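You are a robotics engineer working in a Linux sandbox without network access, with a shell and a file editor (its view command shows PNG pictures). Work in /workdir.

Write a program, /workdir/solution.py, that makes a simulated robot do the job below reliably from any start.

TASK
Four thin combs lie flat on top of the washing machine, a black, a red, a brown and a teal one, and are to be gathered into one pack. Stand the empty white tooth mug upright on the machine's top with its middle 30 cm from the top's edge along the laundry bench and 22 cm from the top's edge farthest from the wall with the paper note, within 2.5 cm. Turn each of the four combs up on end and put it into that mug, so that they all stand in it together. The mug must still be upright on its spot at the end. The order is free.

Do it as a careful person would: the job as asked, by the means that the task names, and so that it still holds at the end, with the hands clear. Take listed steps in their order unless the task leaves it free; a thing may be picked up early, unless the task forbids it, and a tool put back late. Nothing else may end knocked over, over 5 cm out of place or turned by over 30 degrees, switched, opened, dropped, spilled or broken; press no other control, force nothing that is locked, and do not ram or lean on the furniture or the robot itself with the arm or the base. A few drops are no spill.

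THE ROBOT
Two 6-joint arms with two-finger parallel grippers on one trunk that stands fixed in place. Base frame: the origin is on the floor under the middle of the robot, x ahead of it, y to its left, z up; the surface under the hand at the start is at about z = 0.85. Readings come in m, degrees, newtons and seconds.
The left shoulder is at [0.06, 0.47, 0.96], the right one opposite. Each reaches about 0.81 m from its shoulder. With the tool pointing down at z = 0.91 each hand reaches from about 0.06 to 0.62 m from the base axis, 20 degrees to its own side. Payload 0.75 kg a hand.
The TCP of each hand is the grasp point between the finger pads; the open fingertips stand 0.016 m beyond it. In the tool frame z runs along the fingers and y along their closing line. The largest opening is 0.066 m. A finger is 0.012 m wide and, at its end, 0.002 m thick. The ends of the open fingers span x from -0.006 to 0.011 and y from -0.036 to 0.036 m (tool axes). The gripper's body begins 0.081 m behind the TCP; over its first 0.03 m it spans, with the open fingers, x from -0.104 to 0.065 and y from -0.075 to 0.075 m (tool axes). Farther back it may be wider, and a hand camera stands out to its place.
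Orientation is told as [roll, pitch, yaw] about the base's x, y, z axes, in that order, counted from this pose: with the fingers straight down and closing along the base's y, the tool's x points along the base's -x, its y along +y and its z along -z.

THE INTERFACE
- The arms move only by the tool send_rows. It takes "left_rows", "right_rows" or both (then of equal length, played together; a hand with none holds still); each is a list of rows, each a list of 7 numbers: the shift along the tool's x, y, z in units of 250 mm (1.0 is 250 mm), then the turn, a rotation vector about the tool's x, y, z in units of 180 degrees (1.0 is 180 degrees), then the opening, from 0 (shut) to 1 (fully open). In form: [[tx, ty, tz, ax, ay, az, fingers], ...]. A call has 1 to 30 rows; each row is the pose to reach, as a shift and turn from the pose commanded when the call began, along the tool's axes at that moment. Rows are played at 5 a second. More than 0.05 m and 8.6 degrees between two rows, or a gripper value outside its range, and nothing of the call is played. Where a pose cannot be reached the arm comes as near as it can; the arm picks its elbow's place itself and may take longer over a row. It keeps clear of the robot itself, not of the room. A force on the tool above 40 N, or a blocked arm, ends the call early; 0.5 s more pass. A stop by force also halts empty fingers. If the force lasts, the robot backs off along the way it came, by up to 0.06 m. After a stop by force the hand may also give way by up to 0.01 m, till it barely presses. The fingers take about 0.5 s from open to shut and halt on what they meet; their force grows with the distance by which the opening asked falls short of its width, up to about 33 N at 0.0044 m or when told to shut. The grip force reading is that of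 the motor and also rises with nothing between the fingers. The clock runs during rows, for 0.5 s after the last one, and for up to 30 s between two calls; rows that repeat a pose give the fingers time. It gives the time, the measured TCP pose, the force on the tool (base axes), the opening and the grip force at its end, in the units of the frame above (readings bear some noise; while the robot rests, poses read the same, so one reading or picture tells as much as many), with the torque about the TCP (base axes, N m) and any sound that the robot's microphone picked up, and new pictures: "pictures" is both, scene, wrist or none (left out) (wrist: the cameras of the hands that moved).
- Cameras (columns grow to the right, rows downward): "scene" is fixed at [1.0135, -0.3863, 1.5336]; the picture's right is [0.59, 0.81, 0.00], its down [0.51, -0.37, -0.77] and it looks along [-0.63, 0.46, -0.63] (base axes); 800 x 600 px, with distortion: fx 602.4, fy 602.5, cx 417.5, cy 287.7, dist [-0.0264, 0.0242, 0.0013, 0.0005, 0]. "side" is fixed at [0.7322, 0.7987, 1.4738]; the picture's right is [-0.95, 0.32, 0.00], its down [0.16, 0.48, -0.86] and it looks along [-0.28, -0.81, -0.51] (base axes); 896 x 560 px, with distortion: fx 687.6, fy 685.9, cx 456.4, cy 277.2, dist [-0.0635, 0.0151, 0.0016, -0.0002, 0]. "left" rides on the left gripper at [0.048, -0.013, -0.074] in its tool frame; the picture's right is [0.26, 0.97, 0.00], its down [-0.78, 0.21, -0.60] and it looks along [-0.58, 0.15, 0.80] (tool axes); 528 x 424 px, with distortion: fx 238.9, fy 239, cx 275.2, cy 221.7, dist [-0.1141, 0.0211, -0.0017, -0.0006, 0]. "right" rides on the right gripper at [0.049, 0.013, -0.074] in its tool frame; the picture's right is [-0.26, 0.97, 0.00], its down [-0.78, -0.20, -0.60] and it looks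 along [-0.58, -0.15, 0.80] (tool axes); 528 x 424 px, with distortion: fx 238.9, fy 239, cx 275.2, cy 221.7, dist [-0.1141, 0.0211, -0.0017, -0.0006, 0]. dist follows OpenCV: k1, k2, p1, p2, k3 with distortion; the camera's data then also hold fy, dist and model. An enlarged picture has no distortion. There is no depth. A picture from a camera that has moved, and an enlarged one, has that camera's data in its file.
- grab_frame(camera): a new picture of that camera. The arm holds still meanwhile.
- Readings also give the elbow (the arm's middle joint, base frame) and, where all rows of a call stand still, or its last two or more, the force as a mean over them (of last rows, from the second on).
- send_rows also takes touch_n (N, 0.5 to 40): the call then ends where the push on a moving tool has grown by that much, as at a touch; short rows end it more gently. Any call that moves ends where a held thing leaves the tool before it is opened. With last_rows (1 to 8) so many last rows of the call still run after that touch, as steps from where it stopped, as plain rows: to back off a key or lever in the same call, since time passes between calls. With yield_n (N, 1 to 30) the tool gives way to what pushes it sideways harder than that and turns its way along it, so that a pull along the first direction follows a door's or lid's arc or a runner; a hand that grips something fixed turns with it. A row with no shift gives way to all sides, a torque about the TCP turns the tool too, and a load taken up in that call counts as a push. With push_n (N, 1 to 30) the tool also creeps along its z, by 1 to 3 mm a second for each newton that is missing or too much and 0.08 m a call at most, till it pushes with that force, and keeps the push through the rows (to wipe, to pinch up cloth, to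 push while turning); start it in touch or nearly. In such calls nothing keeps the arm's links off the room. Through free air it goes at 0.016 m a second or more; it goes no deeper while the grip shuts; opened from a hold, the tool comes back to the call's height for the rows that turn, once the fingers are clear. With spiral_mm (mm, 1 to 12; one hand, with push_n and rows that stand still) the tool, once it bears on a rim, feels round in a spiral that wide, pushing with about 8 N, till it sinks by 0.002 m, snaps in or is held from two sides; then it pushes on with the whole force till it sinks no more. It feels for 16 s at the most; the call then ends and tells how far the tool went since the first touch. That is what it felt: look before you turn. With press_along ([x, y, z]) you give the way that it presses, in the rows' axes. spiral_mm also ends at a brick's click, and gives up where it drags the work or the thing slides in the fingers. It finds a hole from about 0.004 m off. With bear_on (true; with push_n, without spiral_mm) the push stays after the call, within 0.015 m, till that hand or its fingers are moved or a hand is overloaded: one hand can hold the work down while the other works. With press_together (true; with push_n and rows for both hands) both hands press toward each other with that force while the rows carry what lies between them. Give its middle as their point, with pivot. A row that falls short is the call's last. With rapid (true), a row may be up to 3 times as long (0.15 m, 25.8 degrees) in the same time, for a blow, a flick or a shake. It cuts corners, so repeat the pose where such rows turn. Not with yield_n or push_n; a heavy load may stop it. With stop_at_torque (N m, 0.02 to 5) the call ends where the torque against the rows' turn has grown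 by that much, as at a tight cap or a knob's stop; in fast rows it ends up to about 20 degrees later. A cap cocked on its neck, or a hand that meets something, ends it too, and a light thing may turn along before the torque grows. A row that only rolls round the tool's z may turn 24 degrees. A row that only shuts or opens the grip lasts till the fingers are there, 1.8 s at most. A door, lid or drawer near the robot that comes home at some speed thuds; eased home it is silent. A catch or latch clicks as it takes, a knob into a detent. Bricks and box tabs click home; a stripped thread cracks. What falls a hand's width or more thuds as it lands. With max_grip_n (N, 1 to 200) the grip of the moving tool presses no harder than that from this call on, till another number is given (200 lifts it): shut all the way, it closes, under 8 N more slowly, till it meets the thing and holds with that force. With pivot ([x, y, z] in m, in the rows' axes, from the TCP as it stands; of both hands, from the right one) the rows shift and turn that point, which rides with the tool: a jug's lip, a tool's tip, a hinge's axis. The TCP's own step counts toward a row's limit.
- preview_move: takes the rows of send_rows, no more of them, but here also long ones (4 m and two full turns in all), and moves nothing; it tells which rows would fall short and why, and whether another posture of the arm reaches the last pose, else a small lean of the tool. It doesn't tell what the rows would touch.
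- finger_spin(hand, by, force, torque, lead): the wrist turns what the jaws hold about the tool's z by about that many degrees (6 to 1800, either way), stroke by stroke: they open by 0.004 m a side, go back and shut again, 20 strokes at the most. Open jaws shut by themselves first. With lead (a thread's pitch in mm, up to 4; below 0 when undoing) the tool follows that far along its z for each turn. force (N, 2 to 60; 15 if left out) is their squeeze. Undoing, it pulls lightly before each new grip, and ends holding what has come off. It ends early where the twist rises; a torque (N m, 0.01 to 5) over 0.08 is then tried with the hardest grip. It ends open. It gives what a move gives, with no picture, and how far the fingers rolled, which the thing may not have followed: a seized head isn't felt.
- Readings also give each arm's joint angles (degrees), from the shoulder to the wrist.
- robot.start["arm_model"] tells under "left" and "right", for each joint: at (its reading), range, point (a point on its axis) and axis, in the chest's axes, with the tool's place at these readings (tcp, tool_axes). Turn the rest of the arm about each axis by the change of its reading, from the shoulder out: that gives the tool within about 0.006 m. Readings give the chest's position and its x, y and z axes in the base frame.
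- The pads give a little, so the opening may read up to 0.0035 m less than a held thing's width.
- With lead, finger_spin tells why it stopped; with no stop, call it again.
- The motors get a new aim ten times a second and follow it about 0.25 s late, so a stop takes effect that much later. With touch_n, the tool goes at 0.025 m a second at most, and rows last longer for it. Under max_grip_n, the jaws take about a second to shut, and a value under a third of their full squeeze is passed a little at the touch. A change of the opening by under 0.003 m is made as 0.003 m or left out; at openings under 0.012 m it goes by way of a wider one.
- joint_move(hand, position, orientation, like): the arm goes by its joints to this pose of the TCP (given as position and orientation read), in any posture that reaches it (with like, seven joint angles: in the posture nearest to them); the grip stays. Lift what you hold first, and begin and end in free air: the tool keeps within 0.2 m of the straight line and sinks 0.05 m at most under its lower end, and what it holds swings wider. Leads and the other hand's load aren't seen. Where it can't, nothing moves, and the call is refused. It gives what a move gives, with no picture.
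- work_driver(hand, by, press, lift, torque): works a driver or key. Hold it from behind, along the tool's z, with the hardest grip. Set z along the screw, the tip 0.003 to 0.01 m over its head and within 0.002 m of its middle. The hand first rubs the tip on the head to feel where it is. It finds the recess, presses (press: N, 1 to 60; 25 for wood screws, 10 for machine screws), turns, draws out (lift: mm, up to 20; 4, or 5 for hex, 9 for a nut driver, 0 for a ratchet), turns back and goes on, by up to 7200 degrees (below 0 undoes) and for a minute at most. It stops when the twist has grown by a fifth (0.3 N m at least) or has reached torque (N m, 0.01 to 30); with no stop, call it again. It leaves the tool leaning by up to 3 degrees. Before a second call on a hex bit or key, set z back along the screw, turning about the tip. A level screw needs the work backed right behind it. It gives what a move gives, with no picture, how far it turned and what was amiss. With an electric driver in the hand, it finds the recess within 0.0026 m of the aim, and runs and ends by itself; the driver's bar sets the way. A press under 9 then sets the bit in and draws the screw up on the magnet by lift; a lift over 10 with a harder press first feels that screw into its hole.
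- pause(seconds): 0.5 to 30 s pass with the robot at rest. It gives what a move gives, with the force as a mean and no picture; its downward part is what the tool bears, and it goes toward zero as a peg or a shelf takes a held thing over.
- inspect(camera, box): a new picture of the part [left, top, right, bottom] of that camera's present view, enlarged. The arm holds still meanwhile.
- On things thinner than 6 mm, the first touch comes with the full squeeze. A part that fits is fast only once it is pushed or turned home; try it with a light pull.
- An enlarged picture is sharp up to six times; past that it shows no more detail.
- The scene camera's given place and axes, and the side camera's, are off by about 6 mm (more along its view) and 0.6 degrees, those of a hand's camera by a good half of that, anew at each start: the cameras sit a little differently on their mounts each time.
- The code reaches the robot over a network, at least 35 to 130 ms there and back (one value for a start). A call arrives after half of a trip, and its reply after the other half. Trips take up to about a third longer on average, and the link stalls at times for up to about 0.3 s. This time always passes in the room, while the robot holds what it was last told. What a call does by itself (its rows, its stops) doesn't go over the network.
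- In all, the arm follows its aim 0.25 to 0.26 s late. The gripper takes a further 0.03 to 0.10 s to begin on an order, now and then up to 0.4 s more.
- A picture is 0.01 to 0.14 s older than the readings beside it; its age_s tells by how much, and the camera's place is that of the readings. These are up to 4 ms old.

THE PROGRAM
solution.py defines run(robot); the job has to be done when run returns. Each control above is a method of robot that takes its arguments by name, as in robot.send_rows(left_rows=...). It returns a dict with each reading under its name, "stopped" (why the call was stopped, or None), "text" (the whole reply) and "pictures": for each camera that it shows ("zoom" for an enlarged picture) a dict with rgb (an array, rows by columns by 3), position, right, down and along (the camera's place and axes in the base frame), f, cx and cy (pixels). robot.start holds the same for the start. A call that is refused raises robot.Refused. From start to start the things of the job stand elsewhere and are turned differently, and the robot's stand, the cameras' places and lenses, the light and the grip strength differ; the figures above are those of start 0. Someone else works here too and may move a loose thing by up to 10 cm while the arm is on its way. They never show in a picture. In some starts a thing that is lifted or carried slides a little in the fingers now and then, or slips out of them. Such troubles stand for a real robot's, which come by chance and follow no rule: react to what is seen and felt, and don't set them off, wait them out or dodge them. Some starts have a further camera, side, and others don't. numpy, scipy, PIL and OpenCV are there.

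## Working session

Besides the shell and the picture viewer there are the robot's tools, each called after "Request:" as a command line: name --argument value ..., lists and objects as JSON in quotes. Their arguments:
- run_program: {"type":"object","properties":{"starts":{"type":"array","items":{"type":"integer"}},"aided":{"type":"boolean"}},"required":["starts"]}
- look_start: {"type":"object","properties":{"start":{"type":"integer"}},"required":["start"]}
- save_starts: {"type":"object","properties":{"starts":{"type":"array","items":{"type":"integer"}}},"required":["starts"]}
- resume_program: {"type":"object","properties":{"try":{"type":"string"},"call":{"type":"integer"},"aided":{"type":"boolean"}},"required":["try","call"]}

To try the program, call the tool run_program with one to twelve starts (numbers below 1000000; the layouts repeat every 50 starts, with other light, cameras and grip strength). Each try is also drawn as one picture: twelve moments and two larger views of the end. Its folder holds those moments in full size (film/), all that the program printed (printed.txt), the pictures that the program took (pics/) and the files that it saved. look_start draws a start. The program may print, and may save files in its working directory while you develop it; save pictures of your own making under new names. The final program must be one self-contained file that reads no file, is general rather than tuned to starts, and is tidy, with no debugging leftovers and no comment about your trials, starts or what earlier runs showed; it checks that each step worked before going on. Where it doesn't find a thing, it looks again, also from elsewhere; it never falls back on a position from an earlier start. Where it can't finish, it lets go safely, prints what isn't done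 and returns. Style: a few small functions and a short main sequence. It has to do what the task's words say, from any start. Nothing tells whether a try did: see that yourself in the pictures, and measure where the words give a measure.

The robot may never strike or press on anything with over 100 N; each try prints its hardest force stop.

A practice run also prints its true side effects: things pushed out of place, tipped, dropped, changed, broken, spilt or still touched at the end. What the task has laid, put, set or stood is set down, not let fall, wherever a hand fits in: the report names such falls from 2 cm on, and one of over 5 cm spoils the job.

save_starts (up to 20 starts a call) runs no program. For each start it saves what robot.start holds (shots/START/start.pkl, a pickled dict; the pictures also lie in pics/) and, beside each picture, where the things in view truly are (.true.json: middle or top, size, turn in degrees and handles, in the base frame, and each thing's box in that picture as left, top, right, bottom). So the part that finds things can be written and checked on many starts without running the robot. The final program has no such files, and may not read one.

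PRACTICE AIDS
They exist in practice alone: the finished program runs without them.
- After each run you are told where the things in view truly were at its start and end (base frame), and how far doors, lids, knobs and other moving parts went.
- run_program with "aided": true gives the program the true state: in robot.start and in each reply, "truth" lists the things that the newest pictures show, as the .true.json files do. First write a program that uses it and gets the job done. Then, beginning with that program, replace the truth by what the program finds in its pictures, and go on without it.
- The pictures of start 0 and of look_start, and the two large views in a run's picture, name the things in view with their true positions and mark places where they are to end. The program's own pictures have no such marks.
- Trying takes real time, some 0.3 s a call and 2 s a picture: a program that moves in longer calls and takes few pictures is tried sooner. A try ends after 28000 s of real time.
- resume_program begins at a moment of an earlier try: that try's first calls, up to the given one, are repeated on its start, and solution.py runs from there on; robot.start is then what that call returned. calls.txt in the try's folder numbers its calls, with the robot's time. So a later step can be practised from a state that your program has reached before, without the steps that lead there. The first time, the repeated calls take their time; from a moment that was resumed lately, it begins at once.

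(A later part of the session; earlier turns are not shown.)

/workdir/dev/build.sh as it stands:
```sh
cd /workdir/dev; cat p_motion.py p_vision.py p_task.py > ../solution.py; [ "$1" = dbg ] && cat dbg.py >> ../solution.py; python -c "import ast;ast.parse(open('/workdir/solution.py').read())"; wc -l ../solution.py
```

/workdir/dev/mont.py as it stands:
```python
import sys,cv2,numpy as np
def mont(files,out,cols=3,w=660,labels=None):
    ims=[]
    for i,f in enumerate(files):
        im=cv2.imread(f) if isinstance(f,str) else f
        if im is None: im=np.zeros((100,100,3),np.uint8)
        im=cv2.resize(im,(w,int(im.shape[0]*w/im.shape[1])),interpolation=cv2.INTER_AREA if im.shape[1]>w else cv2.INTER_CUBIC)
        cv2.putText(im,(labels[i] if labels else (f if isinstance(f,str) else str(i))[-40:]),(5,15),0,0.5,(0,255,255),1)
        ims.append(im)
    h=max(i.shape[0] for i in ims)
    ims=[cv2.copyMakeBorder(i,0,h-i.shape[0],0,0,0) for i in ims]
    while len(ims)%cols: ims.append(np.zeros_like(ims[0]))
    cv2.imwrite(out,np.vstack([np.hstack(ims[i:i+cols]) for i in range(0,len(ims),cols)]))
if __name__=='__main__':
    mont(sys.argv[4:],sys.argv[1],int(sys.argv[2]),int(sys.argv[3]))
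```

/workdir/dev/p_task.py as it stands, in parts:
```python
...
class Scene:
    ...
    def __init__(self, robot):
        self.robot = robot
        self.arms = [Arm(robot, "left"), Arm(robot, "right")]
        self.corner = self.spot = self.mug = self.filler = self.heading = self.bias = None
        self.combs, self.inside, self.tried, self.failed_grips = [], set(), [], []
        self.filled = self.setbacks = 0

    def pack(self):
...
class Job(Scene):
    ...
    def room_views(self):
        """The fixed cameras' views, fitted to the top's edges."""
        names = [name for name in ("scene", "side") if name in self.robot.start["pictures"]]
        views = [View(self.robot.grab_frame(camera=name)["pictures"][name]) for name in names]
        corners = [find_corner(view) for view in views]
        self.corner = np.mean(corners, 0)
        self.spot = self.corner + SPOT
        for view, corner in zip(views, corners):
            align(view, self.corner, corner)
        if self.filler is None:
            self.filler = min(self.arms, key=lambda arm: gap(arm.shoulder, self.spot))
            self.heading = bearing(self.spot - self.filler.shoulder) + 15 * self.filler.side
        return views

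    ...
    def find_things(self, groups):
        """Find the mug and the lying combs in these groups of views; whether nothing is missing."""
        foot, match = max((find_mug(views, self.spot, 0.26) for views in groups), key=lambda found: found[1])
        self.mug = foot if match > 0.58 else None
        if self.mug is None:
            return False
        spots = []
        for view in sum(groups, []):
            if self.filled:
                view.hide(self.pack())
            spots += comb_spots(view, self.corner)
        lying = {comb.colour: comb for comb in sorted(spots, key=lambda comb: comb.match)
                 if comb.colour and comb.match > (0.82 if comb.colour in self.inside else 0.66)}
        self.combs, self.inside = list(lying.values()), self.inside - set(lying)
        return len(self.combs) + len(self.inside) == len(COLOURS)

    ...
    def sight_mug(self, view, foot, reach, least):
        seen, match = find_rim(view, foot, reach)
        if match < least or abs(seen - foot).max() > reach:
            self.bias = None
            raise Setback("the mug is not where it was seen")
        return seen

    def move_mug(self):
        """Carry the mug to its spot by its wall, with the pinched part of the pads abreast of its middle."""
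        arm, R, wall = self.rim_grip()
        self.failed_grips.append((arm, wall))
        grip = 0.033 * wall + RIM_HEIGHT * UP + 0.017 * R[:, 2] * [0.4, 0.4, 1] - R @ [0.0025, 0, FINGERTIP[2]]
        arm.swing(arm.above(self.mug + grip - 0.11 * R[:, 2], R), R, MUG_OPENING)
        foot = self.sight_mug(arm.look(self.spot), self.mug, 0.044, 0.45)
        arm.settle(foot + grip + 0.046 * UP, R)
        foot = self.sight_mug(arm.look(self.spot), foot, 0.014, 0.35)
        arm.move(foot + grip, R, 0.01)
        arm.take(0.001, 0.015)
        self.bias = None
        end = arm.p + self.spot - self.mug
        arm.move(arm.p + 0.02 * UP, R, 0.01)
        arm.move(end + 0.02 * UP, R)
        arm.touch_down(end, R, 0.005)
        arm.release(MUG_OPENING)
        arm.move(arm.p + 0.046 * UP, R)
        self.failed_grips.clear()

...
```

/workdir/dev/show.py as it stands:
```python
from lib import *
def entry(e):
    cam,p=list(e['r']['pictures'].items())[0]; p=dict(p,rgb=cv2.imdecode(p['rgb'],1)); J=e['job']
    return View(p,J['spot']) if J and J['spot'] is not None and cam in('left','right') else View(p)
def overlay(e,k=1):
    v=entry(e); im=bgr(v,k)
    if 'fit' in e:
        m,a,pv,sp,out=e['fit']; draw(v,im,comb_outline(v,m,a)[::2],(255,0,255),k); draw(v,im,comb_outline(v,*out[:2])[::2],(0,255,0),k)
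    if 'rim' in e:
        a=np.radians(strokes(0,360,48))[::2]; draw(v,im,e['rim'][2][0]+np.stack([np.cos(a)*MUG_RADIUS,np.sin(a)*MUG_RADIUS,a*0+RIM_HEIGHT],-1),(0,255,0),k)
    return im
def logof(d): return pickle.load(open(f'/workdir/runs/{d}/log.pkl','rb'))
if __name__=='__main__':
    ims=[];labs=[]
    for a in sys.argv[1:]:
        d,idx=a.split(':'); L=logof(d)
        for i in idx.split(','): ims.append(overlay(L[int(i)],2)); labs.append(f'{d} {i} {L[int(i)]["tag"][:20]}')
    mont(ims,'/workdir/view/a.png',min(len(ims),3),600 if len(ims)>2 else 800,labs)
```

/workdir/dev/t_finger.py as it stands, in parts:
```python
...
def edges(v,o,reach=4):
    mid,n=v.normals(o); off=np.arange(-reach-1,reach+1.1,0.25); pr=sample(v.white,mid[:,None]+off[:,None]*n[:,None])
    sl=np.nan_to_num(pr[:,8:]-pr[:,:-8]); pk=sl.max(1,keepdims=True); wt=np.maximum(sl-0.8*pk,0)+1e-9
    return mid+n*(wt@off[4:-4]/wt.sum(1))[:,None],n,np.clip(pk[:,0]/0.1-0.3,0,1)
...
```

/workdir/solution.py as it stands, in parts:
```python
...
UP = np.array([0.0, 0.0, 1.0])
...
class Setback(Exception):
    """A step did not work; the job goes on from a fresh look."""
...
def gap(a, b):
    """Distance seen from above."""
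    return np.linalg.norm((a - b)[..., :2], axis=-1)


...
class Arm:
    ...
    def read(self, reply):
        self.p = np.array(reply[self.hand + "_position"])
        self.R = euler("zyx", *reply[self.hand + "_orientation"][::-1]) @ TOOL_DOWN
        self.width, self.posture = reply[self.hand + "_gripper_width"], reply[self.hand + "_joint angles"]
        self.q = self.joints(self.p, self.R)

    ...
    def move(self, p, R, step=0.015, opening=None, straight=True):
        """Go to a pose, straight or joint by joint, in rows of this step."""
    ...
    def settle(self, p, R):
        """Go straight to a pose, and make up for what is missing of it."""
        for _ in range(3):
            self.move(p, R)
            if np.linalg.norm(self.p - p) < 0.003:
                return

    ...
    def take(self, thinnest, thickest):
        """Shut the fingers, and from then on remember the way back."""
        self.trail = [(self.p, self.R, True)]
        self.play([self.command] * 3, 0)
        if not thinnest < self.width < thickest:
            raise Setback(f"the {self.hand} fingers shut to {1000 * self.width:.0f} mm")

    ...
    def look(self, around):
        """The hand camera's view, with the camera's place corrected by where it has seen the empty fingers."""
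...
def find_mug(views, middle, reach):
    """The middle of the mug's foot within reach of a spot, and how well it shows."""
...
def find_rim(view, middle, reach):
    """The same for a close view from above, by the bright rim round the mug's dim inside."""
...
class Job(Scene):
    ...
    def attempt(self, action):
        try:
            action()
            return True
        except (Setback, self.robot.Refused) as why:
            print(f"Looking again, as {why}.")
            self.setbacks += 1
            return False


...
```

```bash
cd /workdir/dev && cp p_task.py p_task.v3 && python - <<'E'
s=open('p_task.py').read()
def rep(a,b):
    global s
    assert s.count(a)==1,a
    s=s.replace(a,b)
rep('''        self.filled = self.setbacks = 0
''','''        self.shift = np.zeros(3)
        self.filled = self.setbacks = 0
''')
rep('''        """The fixed cameras' views, fitted to the top's edges."""''','''        """The fixed cameras' views, fitted to the top's edges and shifted to agree with the hands."""''')
rep('''        self.corner = np.mean(corners, 0)
''','''        self.corner = np.mean(corners, 0) + self.shift
''')
rep('''        foot, match = max((find_mug(views, self.spot, 0.26) for views in groups), key=lambda found: found[1])
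        self.mug = foot if match > 0.58 else None
''','''        sightings = (find_mug(views, self.spot, 0.26) for views in groups)
        self.mug = next((foot for foot, match in sightings if match > 0.58), None)
''')
rep('''        foot = self.sight_mug(arm.look(self.spot), self.mug, 0.044, 0.45)
        arm.settle(foot + grip + 0.046 * UP, R)
        foot = self.sight_mug(arm.look(self.spot), foot, 0.014, 0.35)
        arm.move(foot + grip, R, 0.01)
        arm.take(0.001, 0.015)
        self.bias = None
''','''        foot = self.sight_mug(arm.look(self.spot), self.mug, 0.066, 0.45)
        arm.settle(foot + grip + 0.046 * UP, R)
        foot = self.sight_mug(arm.look(self.spot), foot, 0.014, 0.35)
        self.shift, self.bias = self.shift + foot - self.mug, None
        if gap(foot, self.mug) > 0.03:
            raise Setback("the hand and the fixed cameras disagree about the mug's place")
        arm.move(foot + grip, R, 0.01)
        arm.take(0.001, 0.015)
''')
open('p_task.py','w').write(s)
E
cat > t_wide.py <<'E'
import re,glob
from show import *
bad=[];n=0;T=[]
for d in sorted(glob.glob('/workdir/runs/029*')+glob.glob('/workdir/runs/03[02]*')):
    for i,e in enumerate(logof(d.split('/')[-1])):
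        if 'rim' in e and 'move_mug' in e['tag'] and e['rim'][1]>0.02:
            t=time.process_time(); s,m=find_rim(entry(e),e['rim'][0],0.066); T.append(time.process_time()-t); n+=1
            if gap(s,e['rim'][2][0])>0.003: bad.append((d[-9:],i,round(m,2),round(e['rim'][2][1],2),round(1000*gap(s,e['rim'][2][0]))))
print(n,bad,max(T))
E
python t_wide.py
cd /workdir && sh dev/build.sh dbg && cat > dev/noside.py <<'E'
_run2 = run
def run(robot):
    robot.start["pictures"].pop("side", None)
    _run2(robot)
E
cat dev/noside.py >> solution.py
```

```text
57 [] 0.52533086
995 ../solution.py
```

Request:
run_program --starts '[6112,6515,6571,6624,6677,6733,6789,6842,6895,6947,6958,6961]'

```text
start 6112: the program ran to its end; ended at 389 s after 235 calls; force stops 0; side effects: none; picture: runs/033_start6112/film.png
truly, at the start (base frame, m): tooth mug middle [0.347, -0.016, 0.899], turned -136.0 degrees; washing machine top top [0.65, 0.11, 0.85], turned -90.0 degrees; comb middle [0.45, -0.199, 0.852], turned 0.0 degrees; comb middle [0.45, -0.129, 0.852], turned 0.0 degrees; comb middle [0.428, 0.152, 0.852], turned -176.0 degrees; comb middle [0.448, 0.273, 0.852], turned 170.0 degrees; wristwatch middle [0.483, -0.266, 0.855], turned 170.0 degrees; washing machine soap drawer middle [0.427, -0.158, 0.742], slid to 0.0 (shut 0.0, open 0.2)
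truly, at the end (base frame, m): tooth mug middle [0.531, 0.001, 0.899], turned -138.0 degrees; washing machine top top [0.65, 0.11, 0.85], turned -90.0 degrees; comb middle [0.545, 0.009, 0.934], turned -151.0 degrees; comb middle [0.55, 0.011, 0.934], turned -151.0 degrees; comb middle [0.541, 0.006, 0.934], turned -151.0 degrees; comb middle [0.532, 0.013, 0.935], turned -125.0 degrees; wristwatch middle [0.483, -0.266, 0.855], turned 170.0 degrees; cleaning cloth middle [0.387, 0.508, 0.851], its own corners [[0.271, 0.617, 0.851], [0.277, 0.399, 0.851], [0.497, 0.404, 0.851], [0.491, 0.622, 0.851]], 100% lying open
truly, parts that move: washing machine soap drawer slides from 0 (shut) to 200 (open) mm: 0 at the start, 0 to 0 on the way, 0 at the end; washing machine program dial turns from 0 (shut) to 315 (open) degrees: -0 at the start, -0 to -0 on the way, -0 at the end

start 6515: the program ran to its end; ended at 387 s after 253 calls; force stops 0; side effects: none; picture: runs/033_start6515/film.png
truly, at the start (base frame, m): tooth mug middle [0.454, -0.066, 0.899], turned -171.0 degrees; washing machine top top [0.7, 0.06, 0.85], turned -90.0 degrees; comb middle [0.5, -0.251, 0.852], turned 0.0 degrees; comb middle [0.512, -0.173, 0.852], turned -13.0 degrees; comb middle [0.497, 0.096, 0.852], turned -27.0 degrees; comb middle [0.58, 0.19, 0.852], turned -2.0 degrees; wristwatch middle [0.533, -0.318, 0.855], turned 170.0 degrees
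truly, at the end (base frame, m): tooth mug middle [0.583, -0.054, 0.899], turned -162.0 degrees; washing machine top top [0.7, 0.06, 0.85], turned -90.0 degrees; comb middle [0.598, -0.047, 0.934], turned -156.0 degrees; comb middle [0.602, -0.045, 0.934], turned -156.0 degrees; comb middle [0.594, -0.049, 0.934], turned 24.0 degrees; comb middle [0.588, -0.045, 0.936], turned 37.0 degrees; cleaning cloth middle [0.437, 0.458, 0.851], its own corners [[0.321, 0.567, 0.851], [0.327, 0.349, 0.851], [0.547, 0.354, 0.851], [0.541, 0.572, 0.851]], 100% lying open; wristwatch middle [0.533, -0.318, 0.855], turned 170.0 degrees
truly, parts that move: washing machine soap drawer slides from 0 (shut) to 200 (open) mm: 0 at the start, 0 to 0 on the way, 0 at the end

start 6571: the program ran to its end; ended at 432 s after 269 calls; force stops 0; side effects: none; picture: runs/033_start6571/film.png
truly, at the start (base frame, m): tooth mug middle [0.446, 0.008, 0.899], turned -9.0 degrees; washing machine top top [0.65, 0.11, 0.85], turned -90.0 degrees; comb middle [0.499, -0.172, 0.852], turned 5.0 degrees; comb middle [0.482, -0.1, 0.852], turned 0.0 degrees; comb middle [0.474, 0.14, 0.852], turned -24.0 degrees; comb middle [0.617, 0.186, 0.852], turned -76.0 degrees; wristwatch middle [0.515, -0.237, 0.855], turned 170.0 degrees; washing machine soap drawer middle [0.427, -0.158, 0.742], slid to 0.0 (shut 0.0, open 0.2)
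truly, at the end (base frame, m): tooth mug middle [0.532, 0.0, 0.899], turned -4.0 degrees; washing machine top top [0.65, 0.11, 0.85], turned -90.0 degrees; comb middle [0.547, 0.008, 0.934], turned -150.0 degrees; comb middle [0.552, 0.009, 0.934], turned -150.0 degrees; comb middle [0.543, 0.006, 0.934], turned 30.0 degrees; comb middle [0.539, 0.004, 0.934], turned 33.0 degrees; wristwatch middle [0.515, -0.237, 0.855], turned 170.0 degrees; cleaning cloth middle [0.387, 0.508, 0.851], its own corners [[0.271, 0.617, 0.851], [0.277, 0.399, 0.851], [0.497, 0.404, 0.851], [0.491, 0.622, 0.851]], 100% lying open
truly, parts that move: washing machine soap drawer slides from 0 (shut) to 200 (open) mm: 0 at the start, 0 to 0 on the way, 0 at the end; washing machine program dial turns from 0 (shut) to 315 (open) degrees: -0 at the start, -0 to -0 on the way, -0 at the end; washing machine power button slides from 0 (shut) to 2 (open) mm: -0 at the start, -0 to -0 on the way, -0 at the end; washing machine start button slides from 0 (shut) to 2 (open) mm: -0 at the start, -0 to -0 on the way, -0 at the end

start 6624: the program ran to its end; ended at 377 s after 234 calls; force stops 0; side effects: none; picture: runs/033_start6624/film.png
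truly, at the start (base frame, m): tooth mug middle [0.44, 0.033, 0.899], turned -90.0 degrees; washing machine top top [0.7, 0.11, 0.85], turned -90.0 degrees; comb middle [0.5, -0.137, 0.852], turned 0.0 degrees; comb middle [0.5, -0.067, 0.852], turned 0.0 degrees; comb middle [0.498, 0.174, 0.852], turned -2.0 degrees; comb middle [0.523, 0.269, 0.852], turned 12.0 degrees; wristwatch middle [0.533, -0.204, 0.855], turned 170.0 degrees
truly, at the end (base frame, m): tooth mug middle [0.586, -0.002, 0.899], turned -76.0 degrees; washing machine top top [0.7, 0.11, 0.85], turned -90.0 degrees; comb middle [0.596, -0.007, 0.934], turned -26.0 degrees; comb middle [0.596, -0.001, 0.94], turned -13.0 degrees; comb middle [0.601, -0.008, 0.934], turned 154.0 degrees; comb middle [0.604, -0.011, 0.934], turned 154.0 degrees; wristwatch middle [0.533, -0.204, 0.855], turned 170.0 degrees

start 6677: the program ran to its end; ended at 404 s after 249 calls; force stops 0; side effects: none; picture: runs/033_start6677/film.png
truly, at the start (base frame, m): tooth mug middle [0.368, 0.001, 0.899], turned -178.0 degrees; washing machine top top [0.65, 0.11, 0.85], turned -90.0 degrees; comb middle [0.461, -0.163, 0.852], turned -169.0 degrees; comb middle [0.38, -0.085, 0.852], turned -9.0 degrees; comb middle [0.444, 0.13, 0.852], turned 171.0 degrees; comb middle [0.444, 0.225, 0.852], turned -164.0 degrees; wristwatch middle [0.446, -0.237, 0.855], turned 170.0 degrees; washing machine soap drawer middle [0.427, -0.158, 0.742], slid to 0.0 (shut 0.0, open 0.2); cleaning cloth middle [0.387, 0.508, 0.851], its own corners [[0.271, 0.617, 0.851], [0.277, 0.399, 0.851], [0.497, 0.404, 0.851], [0.491, 0.622, 0.851]], 100% lying open
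truly, at the end (base frame, m): tooth mug middle [0.527, -0.003, 0.899], turned -162.0 degrees; washing machine top top [0.65, 0.11, 0.85], turned -90.0 degrees; comb middle [0.542, 0.006, 0.934], turned 27.0 degrees; comb middle [0.546, 0.008, 0.934], turned -153.0 degrees; comb middle [0.531, 0.006, 0.935], turned -139.0 degrees; comb middle [0.538, 0.003, 0.934], turned -153.0 degrees; wristwatch middle [0.446, -0.237, 0.855], turned 170.0 degrees; cleaning cloth middle [0.387, 0.508, 0.851], its own corners [[0.271, 0.617, 0.851], [0.277, 0.399, 0.851], [0.497, 0.404, 0.851], [0.491, 0.622, 0.851]], 100% lying open
truly, parts that move: washing machine soap drawer slides from 0 (shut) to 200 (open) mm: 0 at the start, 0 to 0 on the way, 0 at the end

start 6733: the program ran to its end; ended at 317 s after 193 calls; force stops 0; side effects: none; picture: runs/033_start6733/film.png
truly, at the start (base frame, m): tooth mug middle [0.45, 0.03, 0.899], turned 126.0 degrees; washing machine top top [0.7, 0.16, 0.85], turned -90.0 degrees; comb middle [0.579, -0.152, 0.852], turned -169.0 degrees; comb middle [0.467, -0.065, 0.852], turned 173.0 degrees; comb middle [0.491, 0.148, 0.852], turned -8.0 degrees; comb middle [0.471, 0.282, 0.852], turned 58.0 degrees; wristwatch middle [0.533, -0.219, 0.855], turned 170.0 degrees; washing machine soap drawer middle [0.477, -0.108, 0.742], slid to 0.0 (shut 0.0, open 0.2)
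truly, at the end (base frame, m): tooth mug middle [0.591, 0.044, 0.899], turned 123.0 degrees; washing machine top top [0.7, 0.16, 0.85], turned -90.0 degrees; comb middle [0.602, 0.039, 0.934], turned 156.0 degrees; comb middle [0.598, 0.041, 0.934], turned -24.0 degrees; comb middle [0.606, 0.037, 0.934], turned 156.0 degrees; comb middle [0.61, 0.034, 0.934], turned 156.0 degrees; wristwatch middle [0.533, -0.219, 0.855], turned 170.0 degrees
truly, parts that move: washing machine soap drawer slides from 0 (shut) to 200 (open) mm: 0 at the start, 0 to 0 on the way, 0 at the end

start 6789: the program ran to its end; ended at 382 s after 229 calls; force stops 0; side effects: none; picture: runs/033_start6789/film.png
truly, at the start (base frame, m): tooth mug middle [0.388, 0.009, 0.899], turned 179.0 degrees; washing machine top top [0.7, 0.16, 0.85], turned -90.0 degrees; comb middle [0.507, -0.16, 0.852], turned -176.0 degrees; comb middle [0.496, -0.082, 0.852], turned -180.0 degrees; comb middle [0.488, 0.138, 0.852], turned 170.0 degrees; comb middle [0.518, 0.3, 0.852], turned -3.0 degrees; wristwatch middle [0.533, -0.22, 0.855], turned 170.0 degrees; washing machine soap drawer middle [0.477, -0.108, 0.742], slid to 0.0 (shut 0.0, open 0.2)
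truly, at the end (base frame, m): tooth mug middle [0.588, 0.05, 0.899], turned 172.0 degrees; washing machine top top [0.7, 0.16, 0.85], turned -90.0 degrees; comb middle [0.595, 0.047, 0.937], turned 157.0 degrees; comb middle [0.598, 0.045, 0.934], turned 155.0 degrees; comb middle [0.606, 0.041, 0.934], turned -25.0 degrees; comb middle [0.602, 0.043, 0.934], turned 155.0 degrees; wristwatch middle [0.533, -0.22, 0.855], turned 170.0 degrees
truly, parts that move: washing machine soap drawer slides from 0 (shut) to 200 (open) mm: 0 at the start, 0 to 0 on the way, 0 at the end

start 6842: the program ran to its end; ended at 305 s after 195 calls; force stops 0; side effects: none; picture: runs/033_start6842/film.png
truly, at the start (base frame, m): tooth mug middle [0.354, 0.047, 0.899], turned -151.0 degrees; washing machine top top [0.65, 0.16, 0.85], turned -90.0 degrees; comb middle [0.432, -0.124, 0.852], turned 176.0 degrees; comb middle [0.429, -0.035, 0.852], turned 1.0 degrees; comb middle [0.445, 0.191, 0.852], turned 0.0 degrees; comb middle [0.42, 0.279, 0.852], turned 170.0 degrees; wristwatch middle [0.441, -0.187, 0.855], turned 170.0 degrees; washing machine soap drawer middle [0.427, -0.108, 0.742], slid to 0.0 (shut 0.0, open 0.2)
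truly, at the end (base frame, m): tooth mug middle [0.537, 0.045, 0.899], turned -163.0 degrees; washing machine top top [0.65, 0.16, 0.85], turned -90.0 degrees; comb middle [0.544, 0.042, 0.934], turned 158.0 degrees; comb middle [0.552, 0.038, 0.934], turned 157.0 degrees; comb middle [0.556, 0.035, 0.934], turned 157.0 degrees; comb middle [0.547, 0.039, 0.934], turned -23.0 degrees; wristwatch middle [0.441, -0.187, 0.855], turned 170.0 degrees
truly, parts that move: washing machine soap drawer slides from 0 (shut) to 200 (open) mm: 0 at the start, 0 to 0 on the way, 0 at the end; washing machine program dial turns from 0 (shut) to 315 (open) degrees: -0 at the start, -0 to -0 on the way, -0 at the end

start 6895: the program ran to its end; ended at 448 s after 267 calls; force stops 0; side effects: none; picture: runs/033_start6895/film.png
truly, at the start (base frame, m): tooth mug middle [0.353, 0.041, 0.899], turned 17.0 degrees; washing machine top top [0.65, 0.16, 0.85], turned -90.0 degrees; comb middle [0.557, -0.102, 0.852], turned -9.0 degrees; comb middle [0.506, -0.038, 0.852], turned 3.0 degrees; comb middle [0.458, 0.198, 0.852], turned 5.0 degrees; comb middle [0.541, 0.307, 0.852], turned 145.0 degrees; wristwatch middle [0.52, -0.187, 0.855], turned 170.0 degrees
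truly, at the end (base frame, m): tooth mug middle [0.529, 0.044, 0.899], turned 11.0 degrees; washing machine top top [0.65, 0.16, 0.85], turned -90.0 degrees; comb middle [0.532, 0.033, 0.935], turned -45.0 degrees; comb middle [0.54, 0.038, 0.934], turned -28.0 degrees; comb middle [0.548, 0.033, 0.934], turned 152.0 degrees; comb middle [0.544, 0.035, 0.934], turned -28.0 degrees; wristwatch middle [0.52, -0.187, 0.855], turned 170.0 degrees

start 6947: the program ran to its end; ended at 323 s after 202 calls; force stops 0; side effects: none; picture: runs/033_start6947/film.png
truly, at the start (base frame, m): tooth mug middle [0.305, 0.05, 0.899], turned -90.0 degrees; washing machine top top [0.6, 0.16, 0.85], turned -90.0 degrees; comb middle [0.365, -0.12, 0.852], turned 0.0 degrees; comb middle [0.397, -0.053, 0.852], turned -9.0 degrees; comb middle [0.365, 0.2, 0.852], turned 0.0 degrees; comb middle [0.373, 0.285, 0.852], turned -13.0 degrees; wristwatch middle [0.398, -0.187, 0.855], turned 170.0 degrees
truly, at the end (base frame, m): tooth mug middle [0.486, 0.042, 0.899], turned -99.0 degrees; washing machine top top [0.6, 0.16, 0.85], turned -90.0 degrees; comb middle [0.491, 0.036, 0.934], turned -36.0 degrees; comb middle [0.504, 0.03, 0.934], turned 149.0 degrees; comb middle [0.5, 0.033, 0.934], turned 149.0 degrees; comb middle [0.496, 0.036, 0.934], turned 149.0 degrees; wristwatch middle [0.398, -0.187, 0.855], turned 170.0 degrees; cleaning cloth middle [0.337, 0.558, 0.851], its own corners [[0.221, 0.667, 0.851], [0.227, 0.449, 0.851], [0.447, 0.454, 0.851], [0.441, 0.672, 0.851]], 100% lying open
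truly, parts that move: washing machine soap drawer slides from 0 (shut) to 200 (open) mm: 0 at the start, 0 to 0 on the way, 0 at the end; washing machine program dial turns from 0 (shut) to 315 (open) degrees: -0 at the start, -0 to -0 on the way, -0 at the end; washing machine power button slides from 0 (shut) to 2 (open) mm: -0 at the start, -0 to -0 on the way, -0 at the end

start 6958: the program ran to its end; ended at 413 s after 262 calls; force stops 0; side effects: none; picture: runs/033_start6958/film.png
truly, at the start (base frame, m): tooth mug middle [0.382, 0.012, 0.899], turned -150.0 degrees; washing machine top top [0.65, 0.11, 0.85], turned -90.0 degrees; comb middle [0.402, -0.17, 0.852], turned 0.0 degrees; comb middle [0.432, -0.1, 0.852], turned 177.0 degrees; comb middle [0.451, 0.147, 0.852], turned 1.0 degrees; comb middle [0.52, 0.262, 0.852], turned 157.0 degrees; wristwatch middle [0.435, -0.237, 0.855], turned 170.0 degrees
truly, at the end (base frame, m): tooth mug middle [0.54, -0.004, 0.899], turned -155.0 degrees; washing machine top top [0.65, 0.11, 0.85], turned -90.0 degrees; comb middle [0.551, -0.01, 0.934], turned -33.0 degrees; comb middle [0.555, -0.011, 0.934], turned 147.0 degrees; comb middle [0.558, -0.015, 0.934], turned 147.0 degrees; comb middle [0.543, -0.013, 0.935], turned -49.0 degrees; wristwatch middle [0.435, -0.237, 0.855], turned 170.0 degrees; cleaning cloth middle [0.387, 0.508, 0.851], its own corners [[0.271, 0.617, 0.851], [0.277, 0.399, 0.851], [0.497, 0.404, 0.851], [0.491, 0.622, 0.851]], 100% lying open
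truly, parts that move: washing machine soap drawer slides from 0 (shut) to 200 (open) mm: 0 at the start, 0 to 0 on the way, 0 at the end

start 6961: the program ran to its end; ended at 445 s after 281 calls; force stops 0; side effects: none; picture: runs/033_start6961/film.png
truly, at the start (base frame, m): tooth mug middle [0.408, -0.014, 0.899], turned 114.0 degrees; washing machine top top [0.7, 0.11, 0.85], turned -90.0 degrees; comb middle [0.572, -0.168, 0.852], turned -167.0 degrees; comb middle [0.452, -0.1, 0.852], turned 0.0 degrees; comb middle [0.452, 0.15, 0.852], turned 0.0 degrees; comb middle [0.505, 0.262, 0.852], turned -162.0 degrees; wristwatch middle [0.485, -0.237, 0.855], turned 170.0 degrees
truly, at the end (base frame, m): tooth mug middle [0.594, -0.007, 0.899], turned 116.0 degrees; washing machine top top [0.7, 0.11, 0.85], turned -90.0 degrees; comb middle [0.601, -0.011, 0.934], turned 156.0 degrees; comb middle [0.606, -0.011, 0.934], turned -24.0 degrees; comb middle [0.61, -0.013, 0.934], turned 156.0 degrees; comb middle [0.615, -0.014, 0.934], turned -24.0 degrees; wristwatch middle [0.485, -0.237, 0.855], turned 170.0 degrees
```

```bash
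cd /workdir && for d in runs/033_*; do echo "$(basename $d): $(grep -h -E 'Looking again|Not done|SOUND|STOPPED' $d/printed.txt | sed 's/Looking again, as //' | cut -c1-90 | tr '\n' '|')"; done; sh dev/build.sh && cp solution.py dev/clean_v4.py && awk 'length>120' solution.py | wc -l && grep -c -E "pickle|open\(|dbg" solution.py
```

```text
033_start6112: the hand and the fixed cameras disagree about the mug's place.|
033_start6515:   STOPPED stopped in row 4 (left hand): the held thing left the tool; the commanded pose i|the left arm did not get there: stopped in row 4 (left hand): the held thing left the tool|
033_start6571:   STOPPED stopped in row 7 (right hand): the held thing left the tool; the commanded pose |the right arm did not get there: stopped in row 7 (right hand): the held thing left the to|  STOPPED stopped in row 1 (right hand): the held thing left the tool; the commanded pose |the right arm did not get there: stopped in row 1 (right hand): the held thing left the to|
033_start6624: the hand and the fixed cameras disagree about the mug's place.|
033_start6677: 
033_start6733: 
033_start6789: 
033_start6842: 
033_start6895: 
033_start6947: 
033_start6958: there is no room for a finger beside the black comb.|  STOPPED stopped in row 4 (left hand): the held thing left the tool; the commanded pose i|the left arm did not get there: stopped in row 4 (left hand): the held thing left the tool|
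033_start6961: the mug is not where it was seen.|  STOPPED stopped in row 3 (right hand): the held thing left the tool; the commanded pose |the right arm did not get there: stopped in row 3 (right hand): the held thing left the to|
910 ../solution.py
0
0
```

Request:
run_program --starts '[7003,7056,7109,7164,7217,7270,7325,7379,7432,7485,7538,7593]'

```text
start 7003: the program ran to its end; ended at 457 s after 295 calls; force stops 0; side effects: none; picture: runs/034_start7003/film.png
truly, at the start (base frame, m): tooth mug middle [0.41, -0.049, 0.899], turned 154.0 degrees; washing machine top top [0.65, 0.06, 0.85], turned -90.0 degrees; comb middle [0.458, -0.226, 0.852], turned 0.0 degrees; comb middle [0.422, -0.15, 0.852], turned 0.0 degrees; comb middle [0.475, 0.072, 0.852], turned 147.0 degrees; comb middle [0.473, 0.166, 0.852], turned 177.0 degrees; wristwatch middle [0.455, -0.287, 0.855], turned 170.0 degrees
truly, at the end (base frame, m): tooth mug middle [0.539, -0.053, 0.899], turned 164.0 degrees; washing machine top top [0.65, 0.06, 0.85], turned -90.0 degrees; comb middle [0.558, -0.043, 0.934], turned -157.0 degrees; comb middle [0.543, -0.043, 0.935], turned -142.0 degrees; comb middle [0.554, -0.045, 0.934], turned -157.0 degrees; comb middle [0.549, -0.047, 0.934], turned -157.0 degrees; wristwatch middle [0.455, -0.287, 0.855], turned 170.0 degrees; cleaning cloth middle [0.387, 0.458, 0.851], its own corners [[0.271, 0.567, 0.851], [0.277, 0.349, 0.851], [0.497, 0.354, 0.851], [0.491, 0.572, 0.851]], 100% lying open
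Looking again, as the mug is not where it was seen.
Looking again, as the right arm did not get there: stopped in row 1 (right hand): the held thing left the tool; the commanded pose is now the measured one.
Looking again, as the left arm did not get there: stopped in row 10 (left hand): the held thing left the tool; the commanded pose is now the measured one.
The four combs stand in the mug on its spot.

start 7056: the program ran to its end; ended at 405 s after 253 calls; force stops 0; side effects: none; picture: runs/034_start7056/film.png
truly, at the start (base frame, m): tooth mug middle [0.436, -0.003, 0.899], turned 134.0 degrees; washing machine top top [0.65, 0.11, 0.85], turned -90.0 degrees; comb middle [0.503, -0.17, 0.852], turned 0.0 degrees; comb middle [0.532, -0.108, 0.852], turned -178.0 degrees; comb middle [0.497, 0.145, 0.852], turned -12.0 degrees; comb middle [0.508, 0.241, 0.852], turned -172.0 degrees; wristwatch middle [0.536, -0.237, 0.855], turned 170.0 degrees
truly, at the end (base frame, m): tooth mug middle [0.532, 0.001, 0.899], turned 141.0 degrees; washing machine top top [0.65, 0.11, 0.85], turned -90.0 degrees; comb middle [0.543, -0.005, 0.934], turned -31.0 degrees; comb middle [0.539, -0.003, 0.934], turned 149.0 degrees; comb middle [0.547, -0.007, 0.934], turned 149.0 degrees; comb middle [0.551, -0.009, 0.934], turned -31.0 degrees; cleaning cloth middle [0.387, 0.508, 0.851], its own corners [[0.271, 0.617, 0.851], [0.277, 0.399, 0.851], [0.497, 0.404, 0.851], [0.491, 0.622, 0.851]], 100% lying open
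The four combs stand in the mug on its spot.

start 7109: the program ran to its end; ended at 425 s after 270 calls; force stops 0; side effects: none; picture: runs/034_start7109/film.png
truly, at the start (base frame, m): tooth mug middle [0.458, -0.002, 0.899], turned 138.0 degrees; washing machine top top [0.65, 0.11, 0.85], turned -90.0 degrees; comb middle [0.491, -0.17, 0.852], turned 0.0 degrees; comb middle [0.453, -0.101, 0.852], turned 9.0 degrees; comb middle [0.536, 0.119, 0.852], turned 160.0 degrees; comb middle [0.546, 0.227, 0.852], turned -12.0 degrees; wristwatch middle [0.524, -0.237, 0.855], turned 170.0 degrees
truly, at the end (base frame, m): tooth mug middle [0.539, -0.003, 0.899], turned 141.0 degrees; washing machine top top [0.65, 0.11, 0.85], turned -90.0 degrees; comb middle [0.554, 0.005, 0.934], turned -151.0 degrees; comb middle [0.559, 0.007, 0.934], turned -151.0 degrees; comb middle [0.55, 0.003, 0.934], turned -151.0 degrees; comb middle [0.546, 0.0, 0.934], turned 28.0 degrees; cleaning cloth middle [0.387, 0.508, 0.851], its own corners [[0.271, 0.617, 0.851], [0.277, 0.399, 0.851], [0.497, 0.404, 0.851], [0.491, 0.622, 0.851]], 100% lying open; wristwatch middle [0.524, -0.237, 0.855], turned 170.0 degrees
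Looking again, as the mug is not where it was seen.
Looking again, as the right arm did not get there: stopped in row 5 (right hand): the held thing left the tool; the commanded pose is now the measured one.
The four combs stand in the mug on its spot.

start 7164: the program ran to its end; ended at 397 s after 250 calls; force stops 0; side effects: none; picture: runs/034_start7164/film.png
truly, at the start (base frame, m): tooth mug middle [0.34, 0.017, 0.899], turned -90.0 degrees; washing machine top top [0.6, 0.16, 0.85], turned -90.0 degrees; comb middle [0.4, -0.153, 0.852], turned 0.0 degrees; comb middle [0.415, -0.077, 0.852], turned 18.0 degrees; comb middle [0.377, 0.149, 0.852], turned 2.0 degrees; comb middle [0.414, 0.291, 0.852], turned 46.0 degrees; wristwatch middle [0.433, -0.22, 0.855], turned 170.0 degrees
truly, at the end (base frame, m): tooth mug middle [0.485, 0.049, 0.899], turned -73.0 degrees; washing machine top top [0.6, 0.16, 0.85], turned -90.0 degrees; comb middle [0.496, 0.044, 0.934], turned -30.0 degrees; comb middle [0.491, 0.045, 0.934], turned -31.0 degrees; comb middle [0.5, 0.041, 0.934], turned 150.0 degrees; comb middle [0.504, 0.039, 0.934], turned 150.0 degrees; wristwatch middle [0.433, -0.22, 0.855], turned 170.0 degrees; cleaning cloth middle [0.337, 0.558, 0.851], its own corners [[0.221, 0.667, 0.851], [0.227, 0.449, 0.851], [0.447, 0.454, 0.851], [0.441, 0.672, 0.851]], 100% lying open
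The four combs stand in the mug on its spot.

start 7217: the program ran to its end; ended at 366 s after 230 calls; force stops 0; side effects: none; picture: runs/034_start7217/film.png
truly, at the start (base frame, m): tooth mug middle [0.402, -0.044, 0.899], turned 42.0 degrees; washing machine top top [0.65, 0.06, 0.85], turned -90.0 degrees; comb middle [0.408, -0.22, 0.852], turned 0.0 degrees; comb middle [0.408, -0.15, 0.852], turned 0.0 degrees; comb middle [0.408, 0.1, 0.852], turned 0.0 degrees; comb middle [0.534, 0.172, 0.852], turned 81.0 degrees; wristwatch middle [0.441, -0.287, 0.855], turned 170.0 degrees
truly, at the end (base frame, m): tooth mug middle [0.534, -0.045, 0.899], turned 53.0 degrees; washing machine top top [0.65, 0.06, 0.85], turned -90.0 degrees; comb middle [0.549, -0.038, 0.934], turned -158.0 degrees; comb middle [0.553, -0.035, 0.934], turned -158.0 degrees; comb middle [0.544, -0.039, 0.934], turned 22.0 degrees; comb middle [0.536, -0.031, 0.935], turned -133.0 degrees; wristwatch middle [0.441, -0.287, 0.855], turned 170.0 degrees; cleaning cloth middle [0.387, 0.458, 0.851], its own corners [[0.271, 0.567, 0.851], [0.277, 0.349, 0.851], [0.497, 0.354, 0.851], [0.491, 0.572, 0.851]], 100% lying open
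truly, parts that move: washing machine soap drawer slides from 0 (shut) to 200 (open) mm: 0 at the start, 0 to 0 on the way, 0 at the end
The four combs stand in the mug on its spot.

start 7270: the program ran to its end; ended at 356 s after 231 calls; force stops 0; side effects: none; picture: runs/034_start7270/film.png
truly, at the start (base frame, m): tooth mug middle [0.349, -0.04, 0.899], turned -85.0 degrees; washing machine top top [0.6, 0.06, 0.85], turned -90.0 degrees; comb middle [0.44, -0.201, 0.852], turned 179.0 degrees; comb middle [0.409, -0.151, 0.852], turned 0.0 degrees; comb middle [0.489, 0.034, 0.852], turned -2.0 degrees; comb middle [0.418, 0.197, 0.852], turned -13.0 degrees; wristwatch middle [0.457, -0.287, 0.855], turned 170.0 degrees
truly, at the end (base frame, m): tooth mug middle [0.483, -0.056, 0.899], turned -77.0 degrees; washing machine top top [0.6, 0.06, 0.85], turned -90.0 degrees; comb middle [0.503, -0.047, 0.934], turned 28.0 degrees; comb middle [0.498, -0.048, 0.934], turned -152.0 degrees; comb middle [0.49, -0.052, 0.934], turned 30.0 degrees; comb middle [0.494, -0.05, 0.934], turned 28.0 degrees; wristwatch middle [0.457, -0.287, 0.855], turned 170.0 degrees; cleaning cloth middle [0.337, 0.458, 0.851], its own corners [[0.221, 0.567, 0.851], [0.227, 0.349, 0.851], [0.447, 0.354, 0.851], [0.441, 0.572, 0.851]], 100% lying open; washing machine soap drawer middle [0.377, -0.208, 0.742], slid to 0.0 (shut 0.0, open 0.2)
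truly, parts that move: washing machine soap drawer slides from 0 (shut) to 200 (open) mm: 0 at the start, 0 to 0 on the way, 0 at the end
The four combs stand in the mug on its spot.

start 7325: the program ran to its end; ended at 373 s after 237 calls; force stops 0; side effects: none; picture: runs/034_start7325/film.png
truly, at the start (base frame, m): tooth mug middle [0.423, -0.049, 0.899], turned -150.0 degrees; washing machine top top [0.6, 0.11, 0.85], turned -90.0 degrees; comb middle [0.4, -0.219, 0.852], turned 0.0 degrees; comb middle [0.4, -0.149, 0.852], turned 0.0 degrees; comb middle [0.424, 0.087, 0.852], turned 175.0 degrees; comb middle [0.458, 0.23, 0.852], turned -3.0 degrees; wristwatch middle [0.433, -0.286, 0.855], turned 170.0 degrees; washing machine soap drawer middle [0.377, -0.158, 0.742], slid to 0.0 (shut 0.0, open 0.2)
truly, at the end (base frame, m): tooth mug middle [0.482, -0.001, 0.899], turned -149.0 degrees; washing machine top top [0.6, 0.11, 0.85], turned -90.0 degrees; comb middle [0.497, 0.007, 0.934], turned -148.0 degrees; comb middle [0.501, 0.01, 0.934], turned -148.0 degrees; comb middle [0.489, 0.003, 0.934], turned -148.0 degrees; comb middle [0.493, 0.005, 0.934], turned 32.0 degrees; wristwatch middle [0.433, -0.286, 0.855], turned 170.0 degrees; cleaning cloth middle [0.337, 0.508, 0.851], its own corners [[0.221, 0.617, 0.851], [0.227, 0.399, 0.851], [0.447, 0.404, 0.851], [0.441, 0.622, 0.851]], 100% lying open; washing machine soap drawer middle [0.377, -0.158, 0.742], slid to 0.0 (shut 0.0, open 0.2)
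truly, parts that move: washing machine soap drawer slides from 0 (shut) to 200 (open) mm: 0 at the start, 0 to 0 on the way, 0 at the end; washing machine program dial turns from 0 (shut) to 315 (open) degrees: -0 at the start, -0 to -0 on the way, -0 at the end
The four combs stand in the mug on its spot.

start 7379: the program ran to its end; ended at 460 s after 279 calls; force stops 0; side effects: none; picture: runs/034_start7379/film.png
truly, at the start (base frame, m): tooth mug middle [0.358, -0.081, 0.899], turned 133.0 degrees; washing machine top top [0.6, 0.06, 0.85], turned -90.0 degrees; comb middle [0.408, -0.246, 0.852], turned 4.0 degrees; comb middle [0.4, -0.19, 0.852], turned 0.0 degrees; comb middle [0.432, 0.043, 0.852], turned -7.0 degrees; comb middle [0.396, 0.189, 0.852], turned 64.0 degrees; wristwatch middle [0.433, -0.327, 0.855], turned 170.0 degrees; washing machine soap drawer middle [0.377, -0.208, 0.742], slid to 0.0 (shut 0.0, open 0.2)
truly, at the end (base frame, m): tooth mug middle [0.483, -0.051, 0.899], turned 144.0 degrees; washing machine top top [0.6, 0.06, 0.85], turned -90.0 degrees; comb middle [0.502, -0.041, 0.934], turned -149.0 degrees; comb middle [0.498, -0.043, 0.934], turned -149.0 degrees; comb middle [0.49, -0.048, 0.934], turned 31.0 degrees; comb middle [0.494, -0.045, 0.934], turned -149.0 degrees; wristwatch middle [0.433, -0.327, 0.855], turned 170.0 degrees; cleaning cloth middle [0.337, 0.458, 0.851], its own corners [[0.221, 0.567, 0.851], [0.227, 0.349, 0.851], [0.447, 0.354, 0.851], [0.441, 0.572, 0.851]], 100% lying open; washing machine soap drawer middle [0.377, -0.208, 0.742], slid to 0.0 (shut 0.0, open 0.2)
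truly, parts that move: washing machine soap drawer slides from 0 (shut) to 200 (open) mm: 0 at the start, 0 to 0 on the way, 0 at the end; washing machine program dial turns from 0 (shut) to 315 (open) degrees: -0 at the start, -0 to -0 on the way, -0 at the end
Looking again, as the brown comb is not where it was seen.
The four combs stand in the mug on its spot.

start 7432: the program ran to its end; ended at 446 s after 287 calls; force stops 0; side effects: none; picture: runs/034_start7432/film.png
truly, at the start (base frame, m): tooth mug middle [0.372, 0.011, 0.899], turned -3.0 degrees; washing machine top top [0.6, 0.11, 0.85], turned -90.0 degrees; comb middle [0.45, -0.16, 0.852], turned 2.0 degrees; comb middle [0.347, -0.089, 0.852], turned 5.0 degrees; comb middle [0.456, 0.116, 0.852], turned 36.0 degrees; comb middle [0.438, 0.247, 0.852], turned -174.0 degrees; wristwatch middle [0.459, -0.237, 0.855], turned 170.0 degrees
truly, at the end (base frame, m): tooth mug middle [0.491, -0.002, 0.899], turned 1.0 degrees; washing machine top top [0.6, 0.11, 0.85], turned -90.0 degrees; comb middle [0.506, -0.011, 0.934], turned -32.0 degrees; comb middle [0.502, -0.008, 0.934], turned -32.0 degrees; comb middle [0.504, 0.003, 0.935], turned 171.0 degrees; comb middle [0.51, -0.013, 0.934], turned -32.0 degrees; wristwatch middle [0.459, -0.237, 0.855], turned 170.0 degrees; cleaning cloth middle [0.337, 0.508, 0.851], its own corners [[0.221, 0.617, 0.851], [0.227, 0.399, 0.851], [0.447, 0.404, 0.851], [0.441, 0.622, 0.851]], 100% lying open; washing machine soap drawer middle [0.377, -0.158, 0.742], slid to 0.0 (shut 0.0, open 0.2)
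truly, parts that move: washing machine soap drawer slides from 0 (shut) to 200 (open) mm: 0 at the start, 0 to 0 on the way, 0 at the end
Looking again, as the left arm did not get there: stopped in row 4 (left hand): the held thing left the tool; the commanded pose is now the measured one.
The four combs stand in the mug on its spot.

start 7485: the program ran to its end; ended at 370 s after 233 calls; force stops 0; side effects: none; picture: runs/034_start7485/film.png
truly, at the start (base frame, m): tooth mug middle [0.446, 0.061, 0.899], turned 30.0 degrees; washing machine top top [0.7, 0.16, 0.85], turned -90.0 degrees; comb middle [0.504, -0.118, 0.852], turned -6.0 degrees; comb middle [0.532, -0.05, 0.852], turned 0.0 degrees; comb middle [0.518, 0.205, 0.852], turned 160.0 degrees; comb middle [0.538, 0.309, 0.852], turned -10.0 degrees; wristwatch middle [0.565, -0.187, 0.855], turned 170.0 degrees
truly, at the end (base frame, m): tooth mug middle [0.589, 0.046, 0.899], turned 31.0 degrees; washing machine top top [0.7, 0.16, 0.85], turned -90.0 degrees; comb middle [0.6, 0.042, 0.934], turned -24.0 degrees; comb middle [0.595, 0.043, 0.934], turned -24.0 degrees; comb middle [0.608, 0.038, 0.934], turned -24.0 degrees; comb middle [0.604, 0.039, 0.934], turned 156.0 degrees
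The four combs stand in the mug on its spot.

start 7538: the program ran to its end; ended at 444 s after 273 calls; force stops 0; side effects: none; picture: runs/034_start7538/film.png
truly, at the start (base frame, m): tooth mug middle [0.391, 0.0, 0.899], turned -90.0 degrees; washing machine top top [0.7, 0.11, 0.85], turned -90.0 degrees; comb middle [0.47, -0.165, 0.852], turned -7.0 degrees; comb middle [0.451, -0.1, 0.852], turned 0.0 degrees; comb middle [0.472, 0.108, 0.852], turned 24.0 degrees; comb middle [0.565, 0.207, 0.852], turned 176.0 degrees; wristwatch middle [0.484, -0.237, 0.855], turned 170.0 degrees
truly, at the end (base frame, m): tooth mug middle [0.58, 0.004, 0.899], turned -93.0 degrees; washing machine top top [0.7, 0.11, 0.85], turned -90.0 degrees; comb middle [0.598, 0.014, 0.934], turned -153.0 degrees; comb middle [0.594, 0.012, 0.934], turned -153.0 degrees; comb middle [0.586, 0.008, 0.934], turned 27.0 degrees; comb middle [0.59, 0.01, 0.934], turned -153.0 degrees; wristwatch middle [0.484, -0.237, 0.855], turned 170.0 degrees
Looking again, as the right arm did not get there: stopped in row 1 (right hand): the held thing left the tool; the commanded pose is now the measured one.
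The four combs stand in the mug on its spot.

start 7593: the program ran to its end; ended at 356 s after 228 calls; force stops 0; side effects: none; picture: runs/034_start7593/film.png
truly, at the start (base frame, m): tooth mug middle [0.396, 0.002, 0.899], turned 29.0 degrees; washing machine top top [0.65, 0.11, 0.85], turned -90.0 degrees; comb middle [0.394, -0.177, 0.852], turned -1.0 degrees; comb middle [0.381, -0.097, 0.852], turned -177.0 degrees; comb middle [0.427, 0.143, 0.852], turned 3.0 degrees; comb middle [0.477, 0.235, 0.852], turned 158.0 degrees; wristwatch middle [0.443, -0.237, 0.855], turned 170.0 degrees
truly, at the end (base frame, m): tooth mug middle [0.537, -0.001, 0.899], turned 31.0 degrees; washing machine top top [0.65, 0.11, 0.85], turned -90.0 degrees; comb middle [0.552, 0.008, 0.934], turned -150.0 degrees; comb middle [0.556, 0.01, 0.934], turned 30.0 degrees; comb middle [0.548, 0.006, 0.934], turned 30.0 degrees; comb middle [0.544, 0.003, 0.934], turned -150.0 degrees; wristwatch middle [0.443, -0.237, 0.855], turned 170.0 degrees; cleaning cloth middle [0.387, 0.508, 0.851], its own corners [[0.271, 0.617, 0.851], [0.277, 0.399, 0.851], [0.497, 0.404, 0.851], [0.491, 0.622, 0.851]], 100% lying open
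truly, parts that move: washing machine soap drawer slides from 0 (shut) to 200 (open) mm: 0 at the start, 0 to 0 on the way, 0 at the end
The four combs stand in the mug on its spot.
```

```bash
cd /workdir && cmp solution.py runs/034_start7003/solution.py && cmp solution.py dev/clean_v4.py && echo "same file" && tail -12 solution.py && (python -m pyflakes solution.py 2>&1 | head -3); cd dev && python - <<'E'
import cv2,glob
from mont import mont
ds=sorted(glob.glob('/workdir/runs/034_*'))
mont([sorted(glob.glob(d+'/film/*.png'))[-1] for d in ds],'/workdir/view/a.png',4,480,[d[-4:] for d in ds])
ims=[];labs=[]
for s in (7003,7109,7432,7538):
    fs=sorted(glob.glob(f'/workdir/runs/034_start{s}/pics/*_scene.png'))[1:]
    fs=(fs+[None]*10)[:10]
    for f in fs:
        ims.append(cv2.imread(f)[130:560,130:700] if f else None); labs.append(f'{s} {f[-13:-10]}' if f else '')
mont(ims,'/workdir/view/b.png',10,200,labs)
E
```

```text
same file


def run(robot):
    job = Job(robot)
    for rounds_left in reversed(range(36)):
        seen = job.attempt(job.park) and job.attempt(job.survey)
        if (seen and not job.undone()) or not rounds_left or job.setbacks > 14:
            break
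        if seen:
            job.attempt(job.step)
    job.attempt(job.park)
    print("Not done: " + "; ".join(job.undone()) if job.undone() else "The four combs stand in the mug on its spot.")
python3.13: No module named pyflakes
```

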